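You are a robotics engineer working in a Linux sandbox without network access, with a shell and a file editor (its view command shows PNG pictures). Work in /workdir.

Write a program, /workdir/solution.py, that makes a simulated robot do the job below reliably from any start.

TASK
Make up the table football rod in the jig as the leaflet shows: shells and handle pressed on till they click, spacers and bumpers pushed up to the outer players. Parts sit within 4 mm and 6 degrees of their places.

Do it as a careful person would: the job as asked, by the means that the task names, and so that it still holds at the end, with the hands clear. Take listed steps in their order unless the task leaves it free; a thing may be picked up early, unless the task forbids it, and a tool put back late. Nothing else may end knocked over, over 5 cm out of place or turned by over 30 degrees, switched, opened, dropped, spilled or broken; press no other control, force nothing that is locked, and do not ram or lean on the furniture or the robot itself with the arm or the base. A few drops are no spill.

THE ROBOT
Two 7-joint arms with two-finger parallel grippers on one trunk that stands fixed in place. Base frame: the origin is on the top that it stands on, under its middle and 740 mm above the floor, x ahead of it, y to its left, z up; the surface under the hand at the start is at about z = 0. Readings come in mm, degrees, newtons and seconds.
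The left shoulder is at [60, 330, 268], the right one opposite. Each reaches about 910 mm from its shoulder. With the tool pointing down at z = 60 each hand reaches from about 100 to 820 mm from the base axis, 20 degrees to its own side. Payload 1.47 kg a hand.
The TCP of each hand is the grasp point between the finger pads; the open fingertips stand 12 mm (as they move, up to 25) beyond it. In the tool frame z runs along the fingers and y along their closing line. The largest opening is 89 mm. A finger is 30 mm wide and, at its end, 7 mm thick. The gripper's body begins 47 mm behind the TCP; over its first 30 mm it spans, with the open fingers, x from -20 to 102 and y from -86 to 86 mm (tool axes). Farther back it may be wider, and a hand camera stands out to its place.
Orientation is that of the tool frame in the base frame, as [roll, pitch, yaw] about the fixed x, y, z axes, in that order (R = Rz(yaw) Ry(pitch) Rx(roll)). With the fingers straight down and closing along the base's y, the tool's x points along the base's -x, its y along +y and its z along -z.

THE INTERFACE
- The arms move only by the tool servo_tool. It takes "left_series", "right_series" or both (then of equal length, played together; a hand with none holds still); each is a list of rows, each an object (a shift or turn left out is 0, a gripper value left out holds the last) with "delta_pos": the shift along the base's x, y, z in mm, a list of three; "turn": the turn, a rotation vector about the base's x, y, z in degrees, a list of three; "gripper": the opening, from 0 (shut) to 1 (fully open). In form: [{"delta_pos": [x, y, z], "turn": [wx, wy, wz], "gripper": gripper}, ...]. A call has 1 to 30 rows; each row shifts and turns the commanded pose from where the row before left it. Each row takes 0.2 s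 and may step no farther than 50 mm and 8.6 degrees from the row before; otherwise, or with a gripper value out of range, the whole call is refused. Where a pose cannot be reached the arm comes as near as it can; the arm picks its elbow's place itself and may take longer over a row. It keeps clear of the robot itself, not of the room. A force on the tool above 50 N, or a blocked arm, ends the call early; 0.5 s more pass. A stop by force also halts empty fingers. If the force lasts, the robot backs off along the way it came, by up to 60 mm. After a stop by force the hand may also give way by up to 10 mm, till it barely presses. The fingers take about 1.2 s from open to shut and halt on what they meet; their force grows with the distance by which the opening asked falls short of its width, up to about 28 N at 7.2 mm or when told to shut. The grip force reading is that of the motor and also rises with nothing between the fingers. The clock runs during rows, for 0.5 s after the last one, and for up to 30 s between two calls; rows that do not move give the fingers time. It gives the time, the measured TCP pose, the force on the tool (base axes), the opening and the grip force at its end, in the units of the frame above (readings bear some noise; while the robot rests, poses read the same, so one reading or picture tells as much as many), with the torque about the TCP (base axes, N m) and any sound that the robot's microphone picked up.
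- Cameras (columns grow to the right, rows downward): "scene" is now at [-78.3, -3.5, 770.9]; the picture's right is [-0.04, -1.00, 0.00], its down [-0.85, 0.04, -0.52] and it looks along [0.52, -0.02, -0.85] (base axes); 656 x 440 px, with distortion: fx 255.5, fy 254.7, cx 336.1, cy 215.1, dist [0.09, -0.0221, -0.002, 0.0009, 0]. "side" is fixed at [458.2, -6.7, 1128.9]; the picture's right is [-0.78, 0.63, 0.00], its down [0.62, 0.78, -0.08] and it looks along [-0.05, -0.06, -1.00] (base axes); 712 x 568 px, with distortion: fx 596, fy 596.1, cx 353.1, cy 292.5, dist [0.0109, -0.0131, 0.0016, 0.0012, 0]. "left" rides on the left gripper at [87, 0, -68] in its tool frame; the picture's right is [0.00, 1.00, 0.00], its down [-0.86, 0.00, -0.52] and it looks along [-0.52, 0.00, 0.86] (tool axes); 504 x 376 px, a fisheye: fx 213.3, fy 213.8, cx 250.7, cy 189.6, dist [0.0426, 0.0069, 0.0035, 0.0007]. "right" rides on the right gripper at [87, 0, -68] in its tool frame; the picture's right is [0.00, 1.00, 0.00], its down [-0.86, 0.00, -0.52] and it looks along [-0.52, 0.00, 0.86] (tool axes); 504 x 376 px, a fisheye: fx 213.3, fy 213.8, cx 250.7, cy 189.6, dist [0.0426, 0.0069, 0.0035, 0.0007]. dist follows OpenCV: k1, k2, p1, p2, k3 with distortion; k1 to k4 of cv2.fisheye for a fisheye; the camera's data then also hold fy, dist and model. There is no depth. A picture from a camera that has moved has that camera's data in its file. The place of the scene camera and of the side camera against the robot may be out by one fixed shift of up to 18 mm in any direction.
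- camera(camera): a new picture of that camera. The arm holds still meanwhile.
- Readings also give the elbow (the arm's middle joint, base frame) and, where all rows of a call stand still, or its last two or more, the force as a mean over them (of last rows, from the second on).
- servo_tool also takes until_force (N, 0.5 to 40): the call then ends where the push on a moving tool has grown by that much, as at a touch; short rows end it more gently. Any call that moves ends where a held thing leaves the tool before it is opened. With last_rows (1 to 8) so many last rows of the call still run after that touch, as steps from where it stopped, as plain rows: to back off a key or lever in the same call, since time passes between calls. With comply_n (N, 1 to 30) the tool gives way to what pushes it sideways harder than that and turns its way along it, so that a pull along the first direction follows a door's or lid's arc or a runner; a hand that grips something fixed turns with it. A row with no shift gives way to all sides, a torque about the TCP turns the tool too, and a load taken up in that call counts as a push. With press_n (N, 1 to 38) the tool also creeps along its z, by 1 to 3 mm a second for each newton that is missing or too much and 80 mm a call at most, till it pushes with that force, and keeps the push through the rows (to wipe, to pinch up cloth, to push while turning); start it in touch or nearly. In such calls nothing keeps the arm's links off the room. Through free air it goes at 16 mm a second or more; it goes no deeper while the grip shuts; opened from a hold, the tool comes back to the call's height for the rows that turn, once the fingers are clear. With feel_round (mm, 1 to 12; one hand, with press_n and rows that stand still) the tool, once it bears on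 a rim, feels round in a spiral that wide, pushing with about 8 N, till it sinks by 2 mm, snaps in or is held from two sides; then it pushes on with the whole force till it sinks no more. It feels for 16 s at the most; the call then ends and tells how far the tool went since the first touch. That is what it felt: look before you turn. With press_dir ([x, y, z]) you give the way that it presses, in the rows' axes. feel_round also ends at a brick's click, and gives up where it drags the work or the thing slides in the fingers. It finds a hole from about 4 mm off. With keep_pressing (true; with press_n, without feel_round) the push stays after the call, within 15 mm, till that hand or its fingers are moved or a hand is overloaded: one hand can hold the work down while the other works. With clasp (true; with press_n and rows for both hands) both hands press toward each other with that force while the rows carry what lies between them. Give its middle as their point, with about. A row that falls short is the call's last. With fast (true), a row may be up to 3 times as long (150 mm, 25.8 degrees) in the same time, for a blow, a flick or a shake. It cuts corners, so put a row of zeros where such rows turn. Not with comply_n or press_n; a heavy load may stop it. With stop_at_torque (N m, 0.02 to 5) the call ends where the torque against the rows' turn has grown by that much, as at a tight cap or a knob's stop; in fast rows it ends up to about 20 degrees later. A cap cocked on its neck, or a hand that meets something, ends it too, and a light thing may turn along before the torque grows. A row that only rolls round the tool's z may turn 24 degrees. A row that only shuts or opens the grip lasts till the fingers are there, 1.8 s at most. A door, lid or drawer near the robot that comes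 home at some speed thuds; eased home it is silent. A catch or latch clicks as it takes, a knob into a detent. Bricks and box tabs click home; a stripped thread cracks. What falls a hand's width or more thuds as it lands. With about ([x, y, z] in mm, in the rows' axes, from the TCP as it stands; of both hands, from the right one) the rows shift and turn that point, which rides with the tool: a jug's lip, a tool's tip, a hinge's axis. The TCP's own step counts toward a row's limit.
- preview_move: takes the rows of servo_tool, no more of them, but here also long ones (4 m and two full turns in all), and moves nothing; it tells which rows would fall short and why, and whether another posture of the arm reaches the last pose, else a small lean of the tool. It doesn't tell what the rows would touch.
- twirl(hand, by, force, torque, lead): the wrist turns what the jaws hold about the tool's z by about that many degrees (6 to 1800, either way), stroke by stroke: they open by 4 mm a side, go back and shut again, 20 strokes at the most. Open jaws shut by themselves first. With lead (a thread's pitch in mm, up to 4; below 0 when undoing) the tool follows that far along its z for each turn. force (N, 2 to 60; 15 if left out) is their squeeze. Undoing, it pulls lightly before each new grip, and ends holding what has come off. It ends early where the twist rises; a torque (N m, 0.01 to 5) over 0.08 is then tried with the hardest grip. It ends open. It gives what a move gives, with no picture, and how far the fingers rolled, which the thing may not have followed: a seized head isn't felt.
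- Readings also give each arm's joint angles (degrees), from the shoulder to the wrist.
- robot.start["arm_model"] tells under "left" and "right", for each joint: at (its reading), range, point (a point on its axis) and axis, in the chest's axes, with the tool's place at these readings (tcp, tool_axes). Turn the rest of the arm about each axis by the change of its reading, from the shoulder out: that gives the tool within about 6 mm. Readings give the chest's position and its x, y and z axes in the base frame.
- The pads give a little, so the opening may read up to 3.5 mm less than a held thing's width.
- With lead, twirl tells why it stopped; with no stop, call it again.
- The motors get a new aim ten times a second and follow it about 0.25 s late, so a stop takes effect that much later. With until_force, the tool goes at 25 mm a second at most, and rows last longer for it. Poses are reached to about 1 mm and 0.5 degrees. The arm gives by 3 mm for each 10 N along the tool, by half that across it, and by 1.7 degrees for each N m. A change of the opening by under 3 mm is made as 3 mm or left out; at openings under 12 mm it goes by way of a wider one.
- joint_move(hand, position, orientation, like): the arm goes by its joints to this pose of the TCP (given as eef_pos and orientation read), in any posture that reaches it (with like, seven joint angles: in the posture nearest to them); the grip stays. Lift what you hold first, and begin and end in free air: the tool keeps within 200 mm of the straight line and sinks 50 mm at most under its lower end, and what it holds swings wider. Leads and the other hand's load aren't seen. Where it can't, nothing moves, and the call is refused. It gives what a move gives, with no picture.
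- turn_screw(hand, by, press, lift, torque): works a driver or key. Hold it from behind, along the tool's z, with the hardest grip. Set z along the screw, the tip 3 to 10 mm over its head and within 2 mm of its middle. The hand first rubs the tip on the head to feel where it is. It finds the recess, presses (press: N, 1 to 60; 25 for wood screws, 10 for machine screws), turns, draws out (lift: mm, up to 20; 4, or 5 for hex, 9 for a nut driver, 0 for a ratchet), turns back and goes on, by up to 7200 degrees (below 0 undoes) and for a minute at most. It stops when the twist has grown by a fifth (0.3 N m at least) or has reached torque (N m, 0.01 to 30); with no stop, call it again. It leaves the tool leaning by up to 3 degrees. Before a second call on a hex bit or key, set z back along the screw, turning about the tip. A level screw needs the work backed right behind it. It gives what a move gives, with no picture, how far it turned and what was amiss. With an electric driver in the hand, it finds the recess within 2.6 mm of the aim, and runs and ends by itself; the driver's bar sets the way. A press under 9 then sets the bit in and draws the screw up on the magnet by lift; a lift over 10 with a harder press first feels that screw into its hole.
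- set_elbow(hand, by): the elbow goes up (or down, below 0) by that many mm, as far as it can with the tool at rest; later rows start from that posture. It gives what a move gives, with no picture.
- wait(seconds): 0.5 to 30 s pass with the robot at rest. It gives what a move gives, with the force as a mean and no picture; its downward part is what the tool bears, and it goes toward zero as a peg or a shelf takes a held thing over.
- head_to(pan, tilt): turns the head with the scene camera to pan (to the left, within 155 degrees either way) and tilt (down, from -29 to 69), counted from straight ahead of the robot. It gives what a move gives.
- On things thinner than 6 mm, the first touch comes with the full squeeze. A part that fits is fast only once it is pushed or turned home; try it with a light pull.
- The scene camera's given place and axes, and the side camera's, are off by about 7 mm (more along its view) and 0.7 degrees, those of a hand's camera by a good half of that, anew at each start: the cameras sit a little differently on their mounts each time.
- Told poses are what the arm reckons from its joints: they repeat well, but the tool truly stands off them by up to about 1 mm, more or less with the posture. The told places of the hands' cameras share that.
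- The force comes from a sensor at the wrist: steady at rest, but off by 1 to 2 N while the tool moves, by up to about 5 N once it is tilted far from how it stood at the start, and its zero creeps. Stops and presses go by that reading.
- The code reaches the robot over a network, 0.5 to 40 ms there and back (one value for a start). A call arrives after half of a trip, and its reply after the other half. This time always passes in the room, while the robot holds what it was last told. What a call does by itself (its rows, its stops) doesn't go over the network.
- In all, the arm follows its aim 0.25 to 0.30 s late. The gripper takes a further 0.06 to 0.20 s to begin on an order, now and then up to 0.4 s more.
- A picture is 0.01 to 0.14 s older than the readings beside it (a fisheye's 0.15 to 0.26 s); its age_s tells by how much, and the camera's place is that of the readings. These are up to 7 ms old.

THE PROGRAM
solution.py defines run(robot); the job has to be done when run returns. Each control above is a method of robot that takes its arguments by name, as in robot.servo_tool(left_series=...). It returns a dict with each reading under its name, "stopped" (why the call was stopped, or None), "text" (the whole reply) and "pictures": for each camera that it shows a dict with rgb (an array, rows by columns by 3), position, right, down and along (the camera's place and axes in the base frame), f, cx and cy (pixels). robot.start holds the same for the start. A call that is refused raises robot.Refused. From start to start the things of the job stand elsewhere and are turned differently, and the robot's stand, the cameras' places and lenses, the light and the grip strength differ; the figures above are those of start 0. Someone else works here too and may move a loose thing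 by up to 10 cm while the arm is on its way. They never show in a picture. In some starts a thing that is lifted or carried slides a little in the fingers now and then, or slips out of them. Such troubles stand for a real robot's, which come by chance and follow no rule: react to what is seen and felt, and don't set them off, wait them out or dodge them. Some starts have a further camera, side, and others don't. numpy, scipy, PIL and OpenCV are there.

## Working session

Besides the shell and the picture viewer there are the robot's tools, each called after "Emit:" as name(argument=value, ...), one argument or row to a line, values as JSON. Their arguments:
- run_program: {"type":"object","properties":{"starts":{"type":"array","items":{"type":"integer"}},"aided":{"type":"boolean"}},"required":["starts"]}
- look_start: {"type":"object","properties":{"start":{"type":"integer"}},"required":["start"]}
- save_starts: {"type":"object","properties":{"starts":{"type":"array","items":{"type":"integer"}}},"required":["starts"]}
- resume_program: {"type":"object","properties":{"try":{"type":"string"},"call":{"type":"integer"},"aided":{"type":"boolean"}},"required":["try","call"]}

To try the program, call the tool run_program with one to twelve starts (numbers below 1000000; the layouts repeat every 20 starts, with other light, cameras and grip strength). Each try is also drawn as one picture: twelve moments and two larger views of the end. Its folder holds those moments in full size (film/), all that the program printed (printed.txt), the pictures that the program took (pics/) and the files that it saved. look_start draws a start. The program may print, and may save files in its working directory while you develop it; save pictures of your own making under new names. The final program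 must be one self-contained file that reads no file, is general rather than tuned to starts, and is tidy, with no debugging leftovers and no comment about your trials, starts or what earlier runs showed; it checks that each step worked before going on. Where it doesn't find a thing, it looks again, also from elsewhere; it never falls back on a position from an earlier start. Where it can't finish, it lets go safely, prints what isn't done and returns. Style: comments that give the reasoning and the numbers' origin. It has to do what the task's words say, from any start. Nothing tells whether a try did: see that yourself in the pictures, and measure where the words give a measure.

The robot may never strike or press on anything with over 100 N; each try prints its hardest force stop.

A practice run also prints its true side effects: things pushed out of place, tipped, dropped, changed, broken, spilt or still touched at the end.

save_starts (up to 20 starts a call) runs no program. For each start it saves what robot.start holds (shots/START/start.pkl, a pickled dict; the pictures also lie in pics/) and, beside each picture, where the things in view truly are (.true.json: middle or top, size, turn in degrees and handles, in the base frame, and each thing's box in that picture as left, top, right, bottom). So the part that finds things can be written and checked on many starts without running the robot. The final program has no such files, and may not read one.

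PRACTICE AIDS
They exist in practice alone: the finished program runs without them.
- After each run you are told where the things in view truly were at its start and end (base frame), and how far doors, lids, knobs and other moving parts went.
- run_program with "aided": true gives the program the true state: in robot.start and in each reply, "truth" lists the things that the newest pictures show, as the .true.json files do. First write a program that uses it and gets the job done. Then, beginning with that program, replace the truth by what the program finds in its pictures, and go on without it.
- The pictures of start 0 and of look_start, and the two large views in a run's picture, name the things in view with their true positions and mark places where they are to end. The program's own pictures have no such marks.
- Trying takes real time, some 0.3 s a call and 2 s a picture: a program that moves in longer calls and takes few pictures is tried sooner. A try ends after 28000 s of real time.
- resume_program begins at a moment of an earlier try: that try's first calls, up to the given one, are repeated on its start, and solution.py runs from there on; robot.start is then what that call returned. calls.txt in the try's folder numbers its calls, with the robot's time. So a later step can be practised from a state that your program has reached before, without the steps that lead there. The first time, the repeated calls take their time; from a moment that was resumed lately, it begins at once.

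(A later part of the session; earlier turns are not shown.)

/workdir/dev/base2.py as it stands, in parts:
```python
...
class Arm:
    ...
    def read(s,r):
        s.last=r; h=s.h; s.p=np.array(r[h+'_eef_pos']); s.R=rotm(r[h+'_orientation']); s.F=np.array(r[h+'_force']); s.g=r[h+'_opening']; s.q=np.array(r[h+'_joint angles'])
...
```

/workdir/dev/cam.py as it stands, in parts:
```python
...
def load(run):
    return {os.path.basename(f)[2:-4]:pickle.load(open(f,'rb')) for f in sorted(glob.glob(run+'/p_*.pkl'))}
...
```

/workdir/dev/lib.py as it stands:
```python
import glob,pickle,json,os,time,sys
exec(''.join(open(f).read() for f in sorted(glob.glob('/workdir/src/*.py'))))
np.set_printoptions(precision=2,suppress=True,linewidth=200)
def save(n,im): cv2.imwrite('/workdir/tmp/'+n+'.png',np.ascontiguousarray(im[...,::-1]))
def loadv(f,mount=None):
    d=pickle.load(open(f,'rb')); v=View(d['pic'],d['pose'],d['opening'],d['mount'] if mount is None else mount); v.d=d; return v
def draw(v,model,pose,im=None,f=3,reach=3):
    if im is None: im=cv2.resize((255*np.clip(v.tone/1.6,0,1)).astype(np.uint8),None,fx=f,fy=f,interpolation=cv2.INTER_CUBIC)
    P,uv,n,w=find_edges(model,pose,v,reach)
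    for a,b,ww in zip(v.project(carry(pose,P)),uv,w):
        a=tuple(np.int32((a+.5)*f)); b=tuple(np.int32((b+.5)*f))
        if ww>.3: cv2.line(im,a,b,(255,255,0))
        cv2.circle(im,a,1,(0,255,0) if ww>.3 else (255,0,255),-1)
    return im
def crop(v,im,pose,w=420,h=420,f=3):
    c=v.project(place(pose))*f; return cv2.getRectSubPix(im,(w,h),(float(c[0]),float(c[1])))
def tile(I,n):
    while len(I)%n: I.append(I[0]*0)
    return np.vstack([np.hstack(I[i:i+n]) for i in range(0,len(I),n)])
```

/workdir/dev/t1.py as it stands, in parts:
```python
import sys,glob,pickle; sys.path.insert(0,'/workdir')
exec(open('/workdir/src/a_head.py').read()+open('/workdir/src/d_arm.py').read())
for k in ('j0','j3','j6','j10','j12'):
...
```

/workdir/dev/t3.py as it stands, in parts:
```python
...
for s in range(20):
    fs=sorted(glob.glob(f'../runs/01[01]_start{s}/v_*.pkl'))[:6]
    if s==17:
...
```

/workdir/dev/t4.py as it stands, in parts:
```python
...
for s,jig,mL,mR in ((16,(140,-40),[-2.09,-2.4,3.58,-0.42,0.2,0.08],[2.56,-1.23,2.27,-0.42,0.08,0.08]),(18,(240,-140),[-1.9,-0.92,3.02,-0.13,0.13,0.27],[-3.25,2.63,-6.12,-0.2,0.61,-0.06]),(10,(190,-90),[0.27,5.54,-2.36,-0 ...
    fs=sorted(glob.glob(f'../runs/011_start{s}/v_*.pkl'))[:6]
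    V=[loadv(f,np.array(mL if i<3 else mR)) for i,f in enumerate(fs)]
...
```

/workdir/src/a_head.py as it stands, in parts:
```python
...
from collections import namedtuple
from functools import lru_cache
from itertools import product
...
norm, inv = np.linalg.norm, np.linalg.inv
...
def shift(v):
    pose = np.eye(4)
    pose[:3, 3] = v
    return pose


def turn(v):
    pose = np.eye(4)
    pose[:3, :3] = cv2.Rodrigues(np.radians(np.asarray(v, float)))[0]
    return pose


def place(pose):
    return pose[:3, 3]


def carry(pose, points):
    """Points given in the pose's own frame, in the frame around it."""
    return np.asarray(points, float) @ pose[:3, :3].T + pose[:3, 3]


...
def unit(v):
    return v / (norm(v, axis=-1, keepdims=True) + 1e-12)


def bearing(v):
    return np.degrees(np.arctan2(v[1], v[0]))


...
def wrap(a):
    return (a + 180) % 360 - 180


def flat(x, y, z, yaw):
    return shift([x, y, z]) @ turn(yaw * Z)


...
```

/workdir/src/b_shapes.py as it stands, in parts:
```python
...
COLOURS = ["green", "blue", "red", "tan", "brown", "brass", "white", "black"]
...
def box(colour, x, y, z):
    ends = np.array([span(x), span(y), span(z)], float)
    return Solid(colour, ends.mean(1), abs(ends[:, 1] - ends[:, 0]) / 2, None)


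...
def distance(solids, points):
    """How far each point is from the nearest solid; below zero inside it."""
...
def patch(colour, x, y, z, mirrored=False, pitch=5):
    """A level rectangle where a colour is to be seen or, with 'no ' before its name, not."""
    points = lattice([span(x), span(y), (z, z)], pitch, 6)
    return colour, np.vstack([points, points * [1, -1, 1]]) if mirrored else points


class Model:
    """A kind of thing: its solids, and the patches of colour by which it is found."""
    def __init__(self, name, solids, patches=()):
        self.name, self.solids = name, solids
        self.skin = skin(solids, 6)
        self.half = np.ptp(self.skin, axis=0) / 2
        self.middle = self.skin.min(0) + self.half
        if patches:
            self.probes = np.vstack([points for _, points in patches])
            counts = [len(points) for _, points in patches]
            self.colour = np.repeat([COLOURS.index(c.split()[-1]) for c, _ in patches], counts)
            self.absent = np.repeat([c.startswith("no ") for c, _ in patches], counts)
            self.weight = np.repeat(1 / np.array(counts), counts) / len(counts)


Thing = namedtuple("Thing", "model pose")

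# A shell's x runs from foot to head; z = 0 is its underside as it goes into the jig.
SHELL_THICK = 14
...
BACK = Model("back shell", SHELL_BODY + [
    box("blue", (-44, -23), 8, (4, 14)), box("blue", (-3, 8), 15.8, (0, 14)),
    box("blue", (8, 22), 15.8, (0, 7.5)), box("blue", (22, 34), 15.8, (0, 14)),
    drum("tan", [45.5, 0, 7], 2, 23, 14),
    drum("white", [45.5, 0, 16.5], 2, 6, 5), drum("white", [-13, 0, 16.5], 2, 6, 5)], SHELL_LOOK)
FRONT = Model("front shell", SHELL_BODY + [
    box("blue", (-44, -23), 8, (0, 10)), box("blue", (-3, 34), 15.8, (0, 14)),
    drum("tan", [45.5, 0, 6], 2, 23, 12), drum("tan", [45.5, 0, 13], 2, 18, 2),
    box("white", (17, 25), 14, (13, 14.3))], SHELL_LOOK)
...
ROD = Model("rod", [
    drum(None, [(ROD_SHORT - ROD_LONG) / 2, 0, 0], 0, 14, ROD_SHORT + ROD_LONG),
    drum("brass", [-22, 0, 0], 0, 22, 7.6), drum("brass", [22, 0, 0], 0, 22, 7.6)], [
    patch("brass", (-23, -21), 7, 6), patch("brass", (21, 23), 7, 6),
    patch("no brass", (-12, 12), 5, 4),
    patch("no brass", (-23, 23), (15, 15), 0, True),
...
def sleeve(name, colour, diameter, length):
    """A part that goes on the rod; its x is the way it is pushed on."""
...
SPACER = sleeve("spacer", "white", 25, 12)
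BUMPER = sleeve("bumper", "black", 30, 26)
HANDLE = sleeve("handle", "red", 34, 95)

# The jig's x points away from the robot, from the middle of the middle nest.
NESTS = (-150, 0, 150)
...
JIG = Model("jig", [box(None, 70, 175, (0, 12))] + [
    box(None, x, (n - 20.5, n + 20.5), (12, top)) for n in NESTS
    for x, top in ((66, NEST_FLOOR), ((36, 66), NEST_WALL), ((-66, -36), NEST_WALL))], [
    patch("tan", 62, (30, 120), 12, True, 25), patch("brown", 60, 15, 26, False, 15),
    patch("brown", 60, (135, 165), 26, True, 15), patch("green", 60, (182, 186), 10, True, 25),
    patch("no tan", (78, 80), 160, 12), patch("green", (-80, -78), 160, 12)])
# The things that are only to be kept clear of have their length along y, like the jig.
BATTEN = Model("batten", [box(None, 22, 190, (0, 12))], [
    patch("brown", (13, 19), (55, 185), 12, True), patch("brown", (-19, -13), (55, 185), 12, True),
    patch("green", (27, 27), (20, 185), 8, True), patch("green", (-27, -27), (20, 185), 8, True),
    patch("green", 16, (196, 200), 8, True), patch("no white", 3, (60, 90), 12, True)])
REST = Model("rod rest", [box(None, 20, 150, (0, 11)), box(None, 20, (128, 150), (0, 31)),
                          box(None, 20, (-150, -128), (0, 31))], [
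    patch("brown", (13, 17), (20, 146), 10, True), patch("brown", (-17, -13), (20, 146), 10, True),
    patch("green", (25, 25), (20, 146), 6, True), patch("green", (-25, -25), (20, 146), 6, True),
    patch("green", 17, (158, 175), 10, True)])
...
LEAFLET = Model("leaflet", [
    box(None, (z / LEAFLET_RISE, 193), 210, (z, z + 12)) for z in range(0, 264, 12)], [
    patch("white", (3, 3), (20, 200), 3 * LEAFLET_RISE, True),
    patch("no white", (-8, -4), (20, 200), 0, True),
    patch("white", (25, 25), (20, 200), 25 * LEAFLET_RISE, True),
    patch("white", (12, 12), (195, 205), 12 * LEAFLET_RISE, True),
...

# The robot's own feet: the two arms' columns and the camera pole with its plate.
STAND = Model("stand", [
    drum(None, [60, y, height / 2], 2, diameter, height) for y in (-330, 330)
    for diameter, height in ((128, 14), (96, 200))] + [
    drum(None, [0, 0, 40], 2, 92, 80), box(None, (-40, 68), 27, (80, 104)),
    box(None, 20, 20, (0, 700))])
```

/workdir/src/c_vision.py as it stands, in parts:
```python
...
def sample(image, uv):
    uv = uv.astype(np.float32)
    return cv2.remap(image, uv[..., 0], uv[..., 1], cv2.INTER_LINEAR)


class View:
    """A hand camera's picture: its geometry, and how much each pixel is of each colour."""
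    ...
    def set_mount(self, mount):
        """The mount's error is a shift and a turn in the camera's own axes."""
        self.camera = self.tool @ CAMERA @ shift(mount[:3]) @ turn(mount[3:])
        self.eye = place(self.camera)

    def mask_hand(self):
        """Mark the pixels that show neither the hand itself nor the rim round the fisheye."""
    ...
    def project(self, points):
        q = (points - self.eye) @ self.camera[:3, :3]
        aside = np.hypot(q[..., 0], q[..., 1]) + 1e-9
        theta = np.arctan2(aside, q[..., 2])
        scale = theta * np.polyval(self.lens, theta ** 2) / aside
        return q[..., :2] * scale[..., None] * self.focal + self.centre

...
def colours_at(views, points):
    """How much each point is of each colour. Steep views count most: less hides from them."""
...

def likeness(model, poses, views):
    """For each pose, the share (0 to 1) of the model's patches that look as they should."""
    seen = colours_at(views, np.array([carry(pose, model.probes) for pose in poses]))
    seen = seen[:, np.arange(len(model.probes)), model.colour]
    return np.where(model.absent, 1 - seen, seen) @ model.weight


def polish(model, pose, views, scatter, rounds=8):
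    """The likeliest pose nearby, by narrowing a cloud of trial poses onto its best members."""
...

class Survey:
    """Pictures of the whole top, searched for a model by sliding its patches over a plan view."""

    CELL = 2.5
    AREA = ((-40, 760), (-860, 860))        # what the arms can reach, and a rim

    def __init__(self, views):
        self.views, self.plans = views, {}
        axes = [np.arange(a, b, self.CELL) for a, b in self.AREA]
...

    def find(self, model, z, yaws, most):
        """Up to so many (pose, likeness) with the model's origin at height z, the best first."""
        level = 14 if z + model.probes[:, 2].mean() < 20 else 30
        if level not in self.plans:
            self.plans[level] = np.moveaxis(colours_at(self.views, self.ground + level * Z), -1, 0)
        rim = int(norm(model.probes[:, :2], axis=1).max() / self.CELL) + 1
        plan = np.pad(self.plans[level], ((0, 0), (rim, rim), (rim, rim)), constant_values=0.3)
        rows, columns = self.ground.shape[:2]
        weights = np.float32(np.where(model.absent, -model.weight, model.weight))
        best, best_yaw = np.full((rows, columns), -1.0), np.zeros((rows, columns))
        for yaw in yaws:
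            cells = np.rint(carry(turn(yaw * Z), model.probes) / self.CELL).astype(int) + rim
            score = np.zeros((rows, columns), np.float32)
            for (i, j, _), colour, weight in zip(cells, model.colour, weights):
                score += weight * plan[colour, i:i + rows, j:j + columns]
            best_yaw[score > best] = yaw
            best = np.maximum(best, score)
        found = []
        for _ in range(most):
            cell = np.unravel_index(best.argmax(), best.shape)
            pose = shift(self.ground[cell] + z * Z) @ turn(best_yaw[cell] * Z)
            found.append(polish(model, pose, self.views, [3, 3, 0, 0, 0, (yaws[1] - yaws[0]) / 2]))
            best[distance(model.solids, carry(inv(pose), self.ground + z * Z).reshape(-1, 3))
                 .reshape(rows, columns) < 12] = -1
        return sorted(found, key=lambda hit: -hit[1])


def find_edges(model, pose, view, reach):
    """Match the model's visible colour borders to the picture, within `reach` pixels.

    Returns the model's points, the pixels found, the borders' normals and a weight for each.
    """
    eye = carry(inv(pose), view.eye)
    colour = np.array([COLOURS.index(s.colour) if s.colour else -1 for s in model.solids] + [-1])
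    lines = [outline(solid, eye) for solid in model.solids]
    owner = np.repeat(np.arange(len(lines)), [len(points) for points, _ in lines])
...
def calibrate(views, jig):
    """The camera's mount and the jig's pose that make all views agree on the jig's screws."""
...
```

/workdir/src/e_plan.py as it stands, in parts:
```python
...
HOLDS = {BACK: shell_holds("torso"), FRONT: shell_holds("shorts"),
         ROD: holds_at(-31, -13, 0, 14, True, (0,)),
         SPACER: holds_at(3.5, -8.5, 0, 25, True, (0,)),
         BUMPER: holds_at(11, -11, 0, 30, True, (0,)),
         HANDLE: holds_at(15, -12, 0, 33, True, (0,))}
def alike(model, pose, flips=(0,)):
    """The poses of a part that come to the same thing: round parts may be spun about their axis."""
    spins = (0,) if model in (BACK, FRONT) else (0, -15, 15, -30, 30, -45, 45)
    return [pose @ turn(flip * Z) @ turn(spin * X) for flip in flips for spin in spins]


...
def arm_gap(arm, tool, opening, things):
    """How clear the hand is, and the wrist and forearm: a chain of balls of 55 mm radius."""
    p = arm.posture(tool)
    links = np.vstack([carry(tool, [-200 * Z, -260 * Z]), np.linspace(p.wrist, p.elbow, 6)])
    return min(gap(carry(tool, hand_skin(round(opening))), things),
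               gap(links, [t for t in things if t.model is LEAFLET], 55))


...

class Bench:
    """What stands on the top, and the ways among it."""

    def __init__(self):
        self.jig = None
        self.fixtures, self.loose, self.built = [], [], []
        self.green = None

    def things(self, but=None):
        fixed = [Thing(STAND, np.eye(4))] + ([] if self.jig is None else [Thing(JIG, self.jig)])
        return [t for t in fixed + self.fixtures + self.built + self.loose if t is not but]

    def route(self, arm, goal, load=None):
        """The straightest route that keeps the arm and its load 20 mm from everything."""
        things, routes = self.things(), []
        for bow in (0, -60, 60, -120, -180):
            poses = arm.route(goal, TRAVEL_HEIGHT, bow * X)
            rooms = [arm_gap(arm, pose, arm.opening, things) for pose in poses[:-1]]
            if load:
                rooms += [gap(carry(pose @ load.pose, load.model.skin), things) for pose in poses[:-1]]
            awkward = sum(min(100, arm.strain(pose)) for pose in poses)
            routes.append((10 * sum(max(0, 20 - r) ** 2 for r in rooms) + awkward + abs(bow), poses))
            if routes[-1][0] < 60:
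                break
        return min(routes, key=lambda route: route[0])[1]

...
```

```bash
cd /workdir
python3 - <<'E'
p='src/b_shapes.py'; s=open(p).read()
s=s.replace('''# The robot's own feet''','''# The jig is screwed down, so the top's edges, and the walls behind two of them, are in its frame.
TOP = [box(None, (-325, 522), (-672, 595), 1000)]
WALLS = Model("walls", [box(None, (522, 700), 850, (0, 900)), box(None, 700, (-850, -672), (0, 900))])

# The robot's own feet''')
s=s.replace('''        self.skin = skin(solids, 6)
        self.half = np.ptp(self.skin, axis=0) / 2
        self.middle = self.skin.min(0) + self.half
''','''        corners = [s.middle + side * s.half for s in solids for side in (-1, 1)]
        self.half = np.ptp(corners, axis=0) / 2
        self.middle = np.min(corners, axis=0) + self.half
''')
s=s.replace('''

Thing = namedtuple''','''
    @cached_property
    def skin(self):
        return skin(self.solids, 6)


Thing = namedtuple''')
open(p,'w').write(s)
p='src/a_head.py'; s=open(p).read()
s=s.replace("import lru_cache","import cached_property, lru_cache"); open(p,'w').write(s)
p='src/e_plan.py'; s=open(p).read()
s=s.replace("if t.model is LEAFLET], 55","if t.model in (LEAFLET, WALLS)], 55")
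s=s.replace('''        fixed = [Thing(STAND, np.eye(4))] + ([] if self.jig is None else [Thing(JIG, self.jig)])
''','''        fixed = [Thing(STAND, np.eye(4))]
        if self.jig is not None:
            fixed += [Thing(JIG, self.jig), Thing(WALLS, self.jig)]
''')
s=s.replace('''    def route(self, arm, goal, load=None):''','''    def recognise(self, views):
        """Find all that lies about, the big things first, as they hide look-alikes of the small."""
        self.survey = survey = Survey(views)
        survey.free &= survey.distance(TOP, self.jig) < -8
        for thing in [Thing(STAND, np.eye(4))] + self.built:
            survey.claim(thing)
        ahead = bearing(self.jig[:3, 0])

        def search(model, z, yaws, count, least):
            count -= sum(t.model.probes.shape == model.probes.shape
                         and t.model.name[-5:] == model.name[-5:] for t in self.built)
            hits = survey.find(model, z, ahead + np.array(yaws), count + 2) if count else []
            return [Thing(model, pose) for pose, score in hits[:count] if score > least]

        self.fixtures, self.loose = [], []
        for model, z, yaws, count, least in (
                (LEAFLET, 0, range(-30, 31, 2), 1, 0.7), (BATTEN, 0, range(-30, 31, 2), 1, 0.7),
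                (REST, 0, range(-30, 31, 2), 1, 0.7), (BACK, 0, range(0, 360, 10), 6, 0.65),
                (ROD, 30, range(50, 131, 2), 1, 0.72), (HANDLE, 27, range(0, 180, 10), 1, 0.75),
                (BUMPER, 25.2, range(0, 180, 15), 2, 0.7), (SPACER, 22.4, range(0, 180, 15), 2, 0.7)):
            for thing in search(model, z, yaws, count, least):
                (self.loose if model in HOLDS else self.fixtures).append(thing)
                survey.claim(thing)

    def route(self, arm, goal, load=None):''')
open(p,'w').write(s)
E
cd dev; cat > t5.py <<'E'
from lib import *
I=[]
for s in map(int,sys.argv[1:]):
    fs=sorted(glob.glob(f'../runs/011_start{s}/v_*.pkl'))
    V=[loadv(f) for f in fs]
    J=Survey(V[:6]).find(JIG,0,range(-24,25,3),2)[0][0]
    t=time.time()
    mL,JL=calibrate(V[6:12],J); mR,JR=calibrate(V[12:18],J); print(time.time()-t)
    pickle.dump((mL,mR,JL),open(f'../tmp/cal{s}.pkl','wb'))
    for v in V: v.set_mount(mL if v.d['hand']=='left' else mR); v.mask_hand()
    T=[x for v in V for x in v.d['truth'] if 'batten' in x['name']][0]
    xs,ys=T['centre'][0]+np.arange(-40,40,.7),T['centre'][1]+np.arange(-220,220,.7)
    G=np.stack(np.meshgrid(xs,ys,[30],indexing='ij'),-1)[:,:,0]
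    tot=np.zeros(G.shape,np.float32); W=np.zeros(G.shape[:2])+1e-12
    for v in V[:6]:
        uv=v.project(G); w=sample(v.clear,uv)*unit(v.eye-G)[...,2]**12
        tot+=w[...,None]*sample(v.tone,uv); W+=w
    im=np.uint8(np.clip(tot/W[...,None]/1.6,0,1)*255)
    C=colours_at(V[:6],G)@np.array([[0,160,0],[0,0,255],[255,0,0],[230,180,120],[110,60,20],[255,220,0],[255,255,255],[150,0,200]])
    I.append(np.hstack([im[::-1,::-1],np.uint8(np.clip(C,0,255))[::-1,::-1]]))
save('t5',tile(I,1))
E
python3 t5.py 10 11 12 13 14 15 16 18 19
```

```text
0.41468048095703125
0.39550280570983887
0.4090385437011719
0.3987233638763428
0.4284477233886719
0.4235076904296875
0.43497347831726074
0.3888254165649414
0.4192779064178467
```

View /workdir/tmp/t5.png

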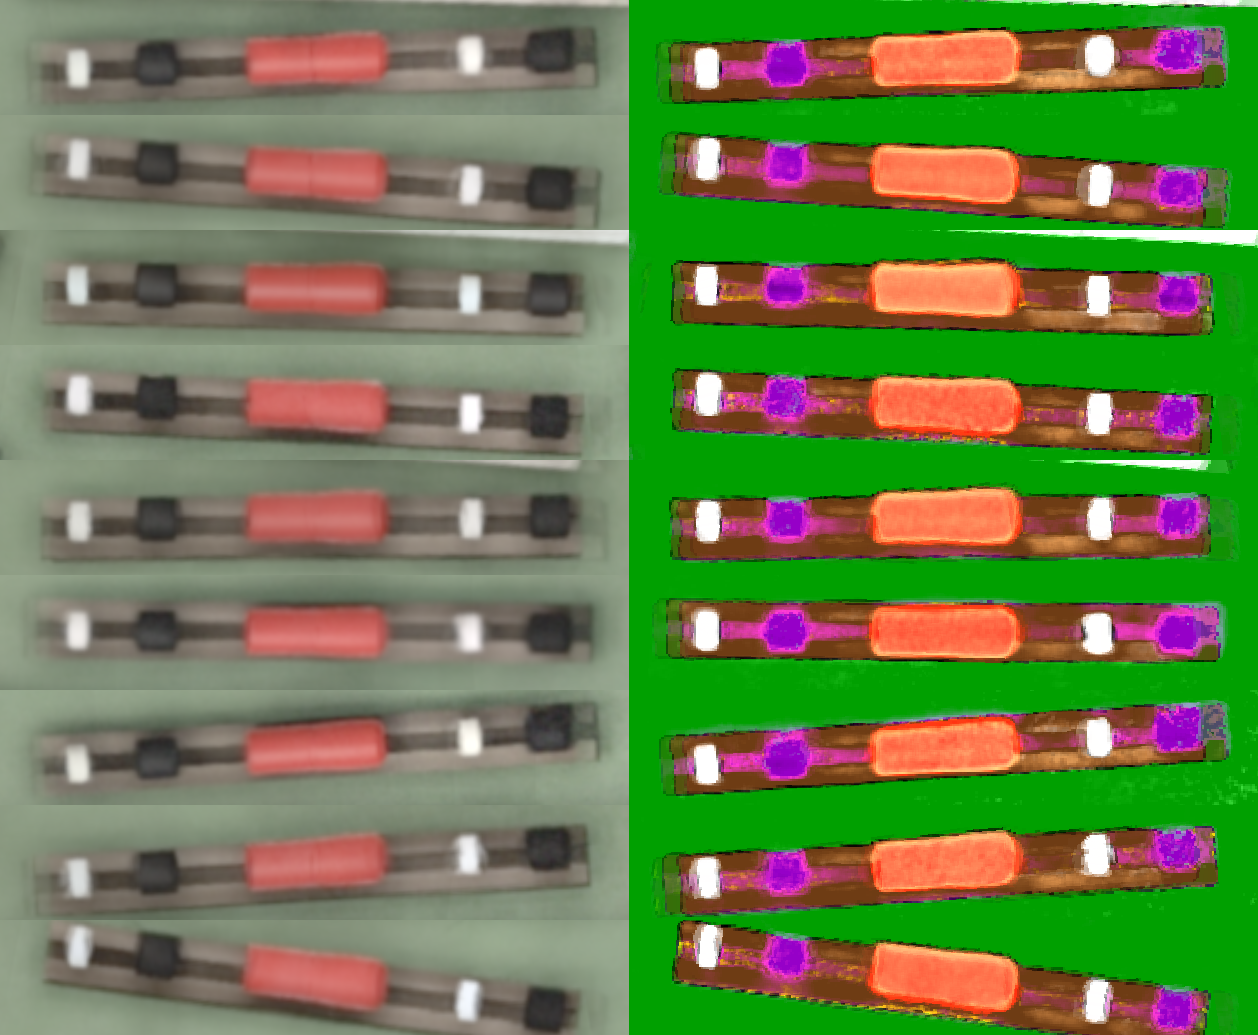

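```bash
cd /workdir; python3 - <<'E'
p='src/e_plan.py'; s=open(p).read()
a=s.index('    def recognise(self'); b=s.index('    def route(self, arm')
s=s[:a]+'''    def recognise(self, views):
        """Find all that lies about; the big things first, as they hide look-alikes of the small."""
        self.survey = survey = Survey(views)
        survey.open &= survey.distance(TOP, self.jig) < -8
        for thing in [Thing(STAND, np.eye(4))] + self.built:
            survey.claim(thing)
        self.fixtures, self.loose = [], []
        for model, count, z, yaws in STOCK:
            kinds = SHELLS if model in SHELLS else (model,)
            count -= sum(thing.model in kinds for thing in self.built)
            for pose in survey.find(model, z, bearing(self.jig[:3, 0]) + np.arange(*yaws), count):
                thing = Thing(shell_kind(pose, views) if model in SHELLS else model,
                              self.lying(model, pose) if model in SLEEVES else pose)
                (self.loose if model in HOLDS else self.fixtures).append(thing)
                survey.claim(thing)

    def lying(self, model, pose):
        """A round part lies along the batten's groove if it is in it, else on the top."""
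        x, y, yaw, floor = *pose[:2, 3], bearing(pose[:3, 0]), 0
        for batten in (thing.pose for thing in self.fixtures if thing.model is BATTEN):
            if (abs(carry(inv(batten), place(pose)))[:2] < BATTEN.half[:2]).all():
                yaw, floor = bearing(batten[:3, 1]), GROOVE_FLOOR
        return flat(x, y, floor + model.half[2], yaw)

'''+s[b:]
s=s.replace('''        self.green = None
''','''        self.survey = None
''')
s=s.replace('''class Bench:''','''# What is searched for: how many there are, the height of their origins, the yaws tried.
STOCK = [(LEAFLET, 1, 0, (-30, 31, 2)), (BATTEN, 1, 0, (-30, 31, 2)), (REST, 1, 0, (-30, 31, 2)),
         (BACK, 6, 0, (0, 360, 10)), (ROD, 1, 30, (50, 131, 2)), (HANDLE, 1, 27, (0, 180, 10)),
         (BUMPER, 2, 25, (0, 180, 15)), (SPACER, 2, 22, (0, 180, 15))]


class Bench:''')
s=s.replace("if model in (BACK, FRONT) else","if model in SHELLS else")
open(p,'w').write(s)

p='src/b_shapes.py'; s=open(p).read()
s=s.replace('''HANDLE = sleeve("handle", "red", 34, 95)
''','''HANDLE = sleeve("handle", "red", 34, 95)
SHELLS, RINGS, SLEEVES = (BACK, FRONT), (SPACER, BUMPER), (SPACER, BUMPER, HANDLE)
''')
s=s.replace('''BATTEN = Model(''','''GROOVE_FLOOR = 10
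BATTEN = Model(''')
open(p,'w').write(s)

p='src/c_vision.py'; s=open(p).read()
s=s.replace('''class Survey:''','''def shell_kind(pose, views):
    """A front shell has a white stripe where a back shell has its groove."""
    _, stripe = patch("white", (20, 22), 10, SHELL_THICK)
    white = colours_at(views, carry(pose, stripe))[:, COLOURS.index("white")]
    return FRONT if white.mean() > 0.3 else BACK


class Survey:''')
s=s.replace('''
    def find(self, model, z, yaws, most):
        """Up to so many (pose, likeness) with the model's origin at height z, the best first."""
''','''        self.open = np.ones(self.ground.shape[:2], bool)        # not yet accounted for

    def distance(self, solids, pose, height=0):
        points = carry(inv(pose), self.ground + height * Z).reshape(-1, 3)
        return distance(solids, points).reshape(self.open.shape)

    def claim(self, thing):
        """Nothing else is looked for where a thing stands, unless it is made to hold others."""
        if thing.model not in (BATTEN, REST):
            self.open &= self.distance(thing.model.solids, thing.pose, thing.pose[2, 3] + 5) > 10

    def find(self, model, z, yaws, most):
        """Up to so many poses with the model's origin at height z, the best first."""
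''')
a=s.index("        found = []\n        for _ in range(most):"); b=s.index("def find_edges")
s=s[:a]+'''        best[~self.open], found = -1, []
        for _ in range(most + 2):
            cell = np.unravel_index(best.argmax(), best.shape)
            pose = shift(self.ground[cell] + z * Z) @ turn(best_yaw[cell] * Z)
            found.append(polish(model, pose, self.views, [3, 3, 0, 0, 0, (yaws[1] - yaws[0]) / 2]))
            best[self.distance(model.solids, pose, z) < 12] = -1
        found.sort(key=lambda hit: -hit[1])
        self.last = found
        return [pose for pose, score in found[:most] if score > LIKE_ENOUGH]


'''+s[b:]
s=s.replace('''def likeness(''','''LIKE_ENOUGH = 0.68      # the real things score 0.8 and more


def likeness(''')
open(p,'w').write(s)
E
cd dev; cat > t6.py <<'E'
from lib import *
KEY={BACK:'back',FRONT:'front',ROD:'steel',BATTEN:'batten',REST:'rest',LEAFLET:'leaf',SPACER:'spacer',BUMPER:'bumper',HANDLE:'handle'}
_f=Survey.find
def f(self,m,z,y,n):
    r=_f(self,m,z,y,n); print('%s %.2f/%.2f'%(m.name[:3],self.last[n-1][1],self.last[n][1]),end=' '); return r
Survey.find=f
for s in map(int,sys.argv[1:]):
    t=time.time(); print(s,end=': ')
    V=[loadv(f) for f in sorted(glob.glob(f'../runs/01[01]_start{s}/v_*.pkl'))[:6]]
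    T=list({(x['name'],tuple(x['centre'])):x for v in V for x in v.d['truth']}.values())
    B=Bench(); B.jig=Survey(V).find(JIG,0,range(-24,25,3),1)[0]
    if s>=10:
        mL,mR,B.jig=pickle.load(open(f'../tmp/cal{s}.pkl','rb'))
        for v in V: v.set_mount(mL if v.d['hand']=='left' else mR); v.mask_hand()
    B.recognise(V); print('t',round(time.time()-t),len(B.loose)); o=[]
    for m,p in B.fixtures+B.loose:
        c=carry(p,[{ROD:-32.5,LEAFLET:96.5}.get(m,0),0,0])
        x=min([x for x in T if KEY[m] in x['name']],key=lambda x:norm(x['centre'][:2]-c[:2]))
        a=wrap(bearing(p[:3,0])-x['yaw']-{SPACER:0,BUMPER:0,HANDLE:180}.get(m,90)); e=c[:2]-x['centre'][:2]
        if norm(e)>(2.5 if s>=10 else 10) or abs(a)>3: o.append('%s(%.0f,%.0f,%.0f)'%(m.name[:3],*e,a))
    print('     ',*o)
E
(python3 t6.py 0 1 2 3 4 5 6 7 8 9 > ../tmp/o1 2>&1 &); python3 t6.py 10 11 12 13 14 15 16 18 19; sleep 8; cat ../tmp/o1
```

```text
10: jig 0.94/0.63 lea 0.94/0.81 bat 0.95/0.73 rod 0.90/0.76 bac 0.94/0.51 rod 0.96/0.61 han 0.98/0.66 bum 0.88/0.77 spa 0.95/0.84 t 10 12
      rod(-1,-3,0)
11: jig 0.97/0.67 lea 0.94/0.80 bat 0.94/0.72 rod 0.91/0.74 bac 0.93/0.53 rod 0.92/0.63 han 0.98/0.64 bum 0.89/0.74 spa 0.93/0.83 t 9 12
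      lea(5,4,0) fro(1,2,-1)
12: jig 0.99/0.66 lea 0.92/0.68 bat 0.93/0.70 rod 0.92/0.76 bac 0.91/0.38 rod 0.91/0.62 han 0.94/0.67 bum 0.90/0.73 spa 0.98/0.88 t 9 12
      lea(-0,6,0) bum(-3,0,-0) bum(-3,0,-0)
13: jig 0.98/0.66 lea 0.93/0.79 bat 0.95/0.72 rod 0.90/0.77 bac 0.89/0.48 rod 0.92/0.63 han 0.95/0.67 bum 0.90/0.76 spa 0.96/0.86 t 10 12
      lea(2,4,0) fro(-3,0,2) han(-3,0,0)
14: jig 0.99/0.67 lea 0.92/0.73 bat 0.93/0.73 rod 0.91/0.74 bac 0.94/0.41 rod 0.94/0.62 han 0.94/0.66 bum 0.93/0.69 spa 0.97/0.83 t 10 12
      lea(1,4,-1) bac(2,-2,-1) bac(3,0,-2)
15: jig 0.94/0.62 lea 0.93/0.75 bat 0.97/0.74 rod 0.81/0.78 bac 0.95/0.45 rod 0.93/0.62 han 0.97/0.66 bum 0.83/0.77 spa 0.90/0.84 t 9 12
      rod(76,-71,-1) fro(2,1,0)
16: jig 0.93/0.66 lea 0.94/0.71 bat 0.97/0.74 rod 0.87/0.82 bac 0.93/0.49 rod 0.95/0.61 han 0.98/0.65 bum 0.88/0.79 spa 0.95/0.82 t 9 12
      lea(3,-2,-0) bac(2,-1,-4) bum(3,0,-0)
18: jig 0.99/0.63 lea 0.94/0.77 bat 0.95/0.72 rod 0.91/0.76 bac 0.92/0.62 rod 0.93/0.62 han 0.96/0.66 bum 0.90/0.67 spa 0.96/0.83 t 9 12
      lea(3,1,-0) fro(2,2,-0) fro(-2,5,1) han(-2,1,0)
19: jig 1.00/0.66 lea 0.92/0.88 bat 0.92/0.72 rod 0.89/0.75 bac 0.79/0.40 rod 0.85/0.66 han 0.93/0.66 bum 0.90/0.86 spa 0.95/0.86 t 9 12
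      lea(5,2,-0) rod(1,3,0) fro(2,3,3) fro(2,2,-0) bac(3,-2,1) spa(3,2,-0) spa(3,1,-0)
0: jig 0.98/0.64 lea 0.93/0.81 bat 0.93/0.72 rod 0.91/0.73 bac 0.92/0.45 rod 0.93/0.62 han 0.96/0.64 bum 0.87/0.76 spa 0.92/0.83 t 9 12
     
1: jig 0.98/0.64 lea 0.91/0.76 bat 0.94/0.73 rod 0.85/0.73 bac 0.81/0.58 rod 0.88/0.62 han 0.92/0.65 bum 0.88/0.69 spa 0.89/0.77 t 9 12
     
2: jig 0.96/0.67 lea 0.92/0.83 bat 0.87/0.70 rod 0.81/0.66 bac 0.85/0.53 rod 0.84/0.62 han 0.89/0.65 bum 0.88/0.87 spa 0.90/0.83 t 9 12
      fro(11,9,2) fro(10,4,-1) bum(-236,-409,-78) bum(101,-408,-64)
3: jig 0.99/0.67 lea 0.93/0.82 bat 0.92/0.73 rod 0.93/0.73 bac 0.94/0.35 rod 0.91/0.62 han 0.92/0.65 bum 0.87/0.72 spa 0.98/0.86 t 9 12
     
4: jig 0.97/0.62 lea 0.93/0.88 bat 0.89/0.72 rod 0.87/0.72 bac 0.78/0.48 rod 0.86/0.63 han 0.90/0.65 bum 0.91/0.86 spa 0.93/0.81 t 9 12
     
5: jig 0.99/0.62 lea 0.93/0.82 bat 0.96/0.73 rod 0.92/0.80 bac 0.88/0.46 rod 0.90/0.62 han 0.94/0.65 bum 0.90/0.76 spa 0.97/0.84 t 9 12
     
6: jig 0.98/0.66 lea 0.91/0.78 bat 0.89/0.69 rod 0.89/0.68 bac 0.92/0.47 rod 0.92/0.62 han 0.88/0.64 bum 0.79/0.72 spa 0.86/0.78 t 9 12
     
7: jig 0.97/0.63 lea 0.92/0.79 bat 0.92/0.71 rod 0.87/0.76 bac 0.85/0.39 rod 0.84/0.62 han 0.90/0.66 bum 0.86/0.82 spa 0.78/0.74 t 9 12
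     
8: jig 0.96/0.67 lea 0.90/0.80 bat 0.88/0.68 rod 0.83/0.72 bac 0.84/0.48 rod 0.89/0.60 han 0.91/0.65 bum 0.82/0.75 spa 0.89/0.75 t 9 12
     
9: jig 0.98/0.62 lea 0.89/0.76 bat 0.89/0.72 rod 0.90/0.70 bac 0.74/0.50 rod 0.85/0.63 han 0.85/0.67 bum 0.80/0.80 spa 0.79/0.76 t 9 12
      bac(5,-10,1) bac(4,-9,-1) bum(64,-328,-84) spa(-351,285,-96)
```

```bash
cd /workdir/dev; cat > t7.py <<'E'
from lib import *
_f=Survey.find; H=[]
def f(self,m,z,y,n):
    r=_f(self,m,z,y,n)
    if m in RINGS: H.extend((m,)+h for h in self.last)
    return r
Survey.find=f; I=[]
for s in map(int,sys.argv[1:]):
    V=[loadv(f) for f in sorted(glob.glob(f'../runs/01[01]_start{s}/v_*.pkl'))[:6]]
    B=Bench(); B.jig=Survey(V).find(JIG,0,range(-24,25,3),1)[0]
    if s>=10:
        mL,mR,B.jig=pickle.load(open(f'../tmp/cal{s}.pkl','rb'))
        for v in V: v.set_mount(mL if v.d['hand']=='left' else mR); v.mask_hand()
    H.clear(); B.recognise(V)
    for m,p,sc in H:
        xs,ys=p[0,3]+np.arange(-60,60,1),p[1,3]+np.arange(-60,60,1)
        G=np.stack(np.meshgrid(xs,ys,[30],indexing='ij'),-1)[:,:,0]
        tot=np.zeros(G.shape,np.float32); W=np.zeros(G.shape[:2])+1e-12
        for v in V[:6]:
            uv=v.project(G); w=sample(v.clear,uv)*unit(v.eye-G)[...,2]**12
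            tot+=w[...,None]*sample(v.tone,uv); W+=w
        im=np.ascontiguousarray(np.uint8(np.clip(tot/W[...,None]/1.6,0,1)*255)[::-1,::-1])
        cv2.putText(im,'%d %s %.2f'%(s,m.name[:3],sc),(2,12),0,.4,(255,255,0)); cv2.circle(im,(60,60),2,(255,0,0),-1); I.append(im)
save('t7',tile(I,8))
E
python3 t7.py 2 4 9 12 19 15
```

```text
(no output)
```

View /workdir/tmp/t7.png

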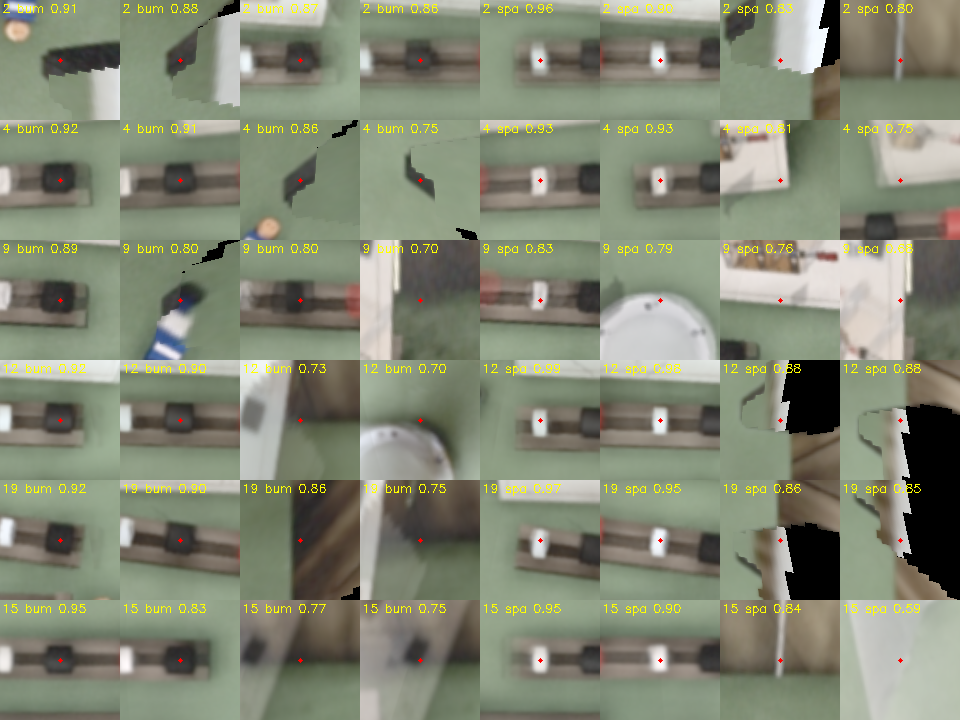

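```bash
cd /workdir/dev; cat >> lib.py <<'E'
def loadp(f,hand,mount):
    d=pickle.load(open(f,'rb')); s=d['state']
    P=shift(s[hand+'_eef_pos']); P[:3,:3]=Rotation.from_euler('xyz',s[hand+'_orientation'],degrees=True).as_matrix()
    v=View(d['pictures'][hand],P,s[hand+'_opening'],np.array(mount,float)); v.d=d; return v
def pic(v): return np.ascontiguousarray((255*np.clip(v.tone/1.6,0,1)).astype(np.uint8))
E
cat > t8.py <<'E'
from lib import *
m0=[2.2,-.57,5.74,.22,-.05,-.58]
mL,mR,J=pickle.load(open('../tmp/cal12.pkl','rb'))
V=[loadv('../runs/011_start12/v_001.pkl',mL),loadv('../runs/011_start12/v_004.pkl',mR)]+[loadp(f'../runs/006_start0/p_{n}.pkl','left',m0) for n in ('r0','r1','lsp1','lbu1')]
I=[]
for v in V:
    im=pic(v); c,_=cv2.findContours(np.uint8(v.clear>.5),cv2.RETR_LIST,cv2.CHAIN_APPROX_NONE); cv2.drawContours(im,c,-1,(255,0,0),1); I.append(im)
save('t8',tile(I,3))
E
python3 t8.py
```

```text
(no output)
```

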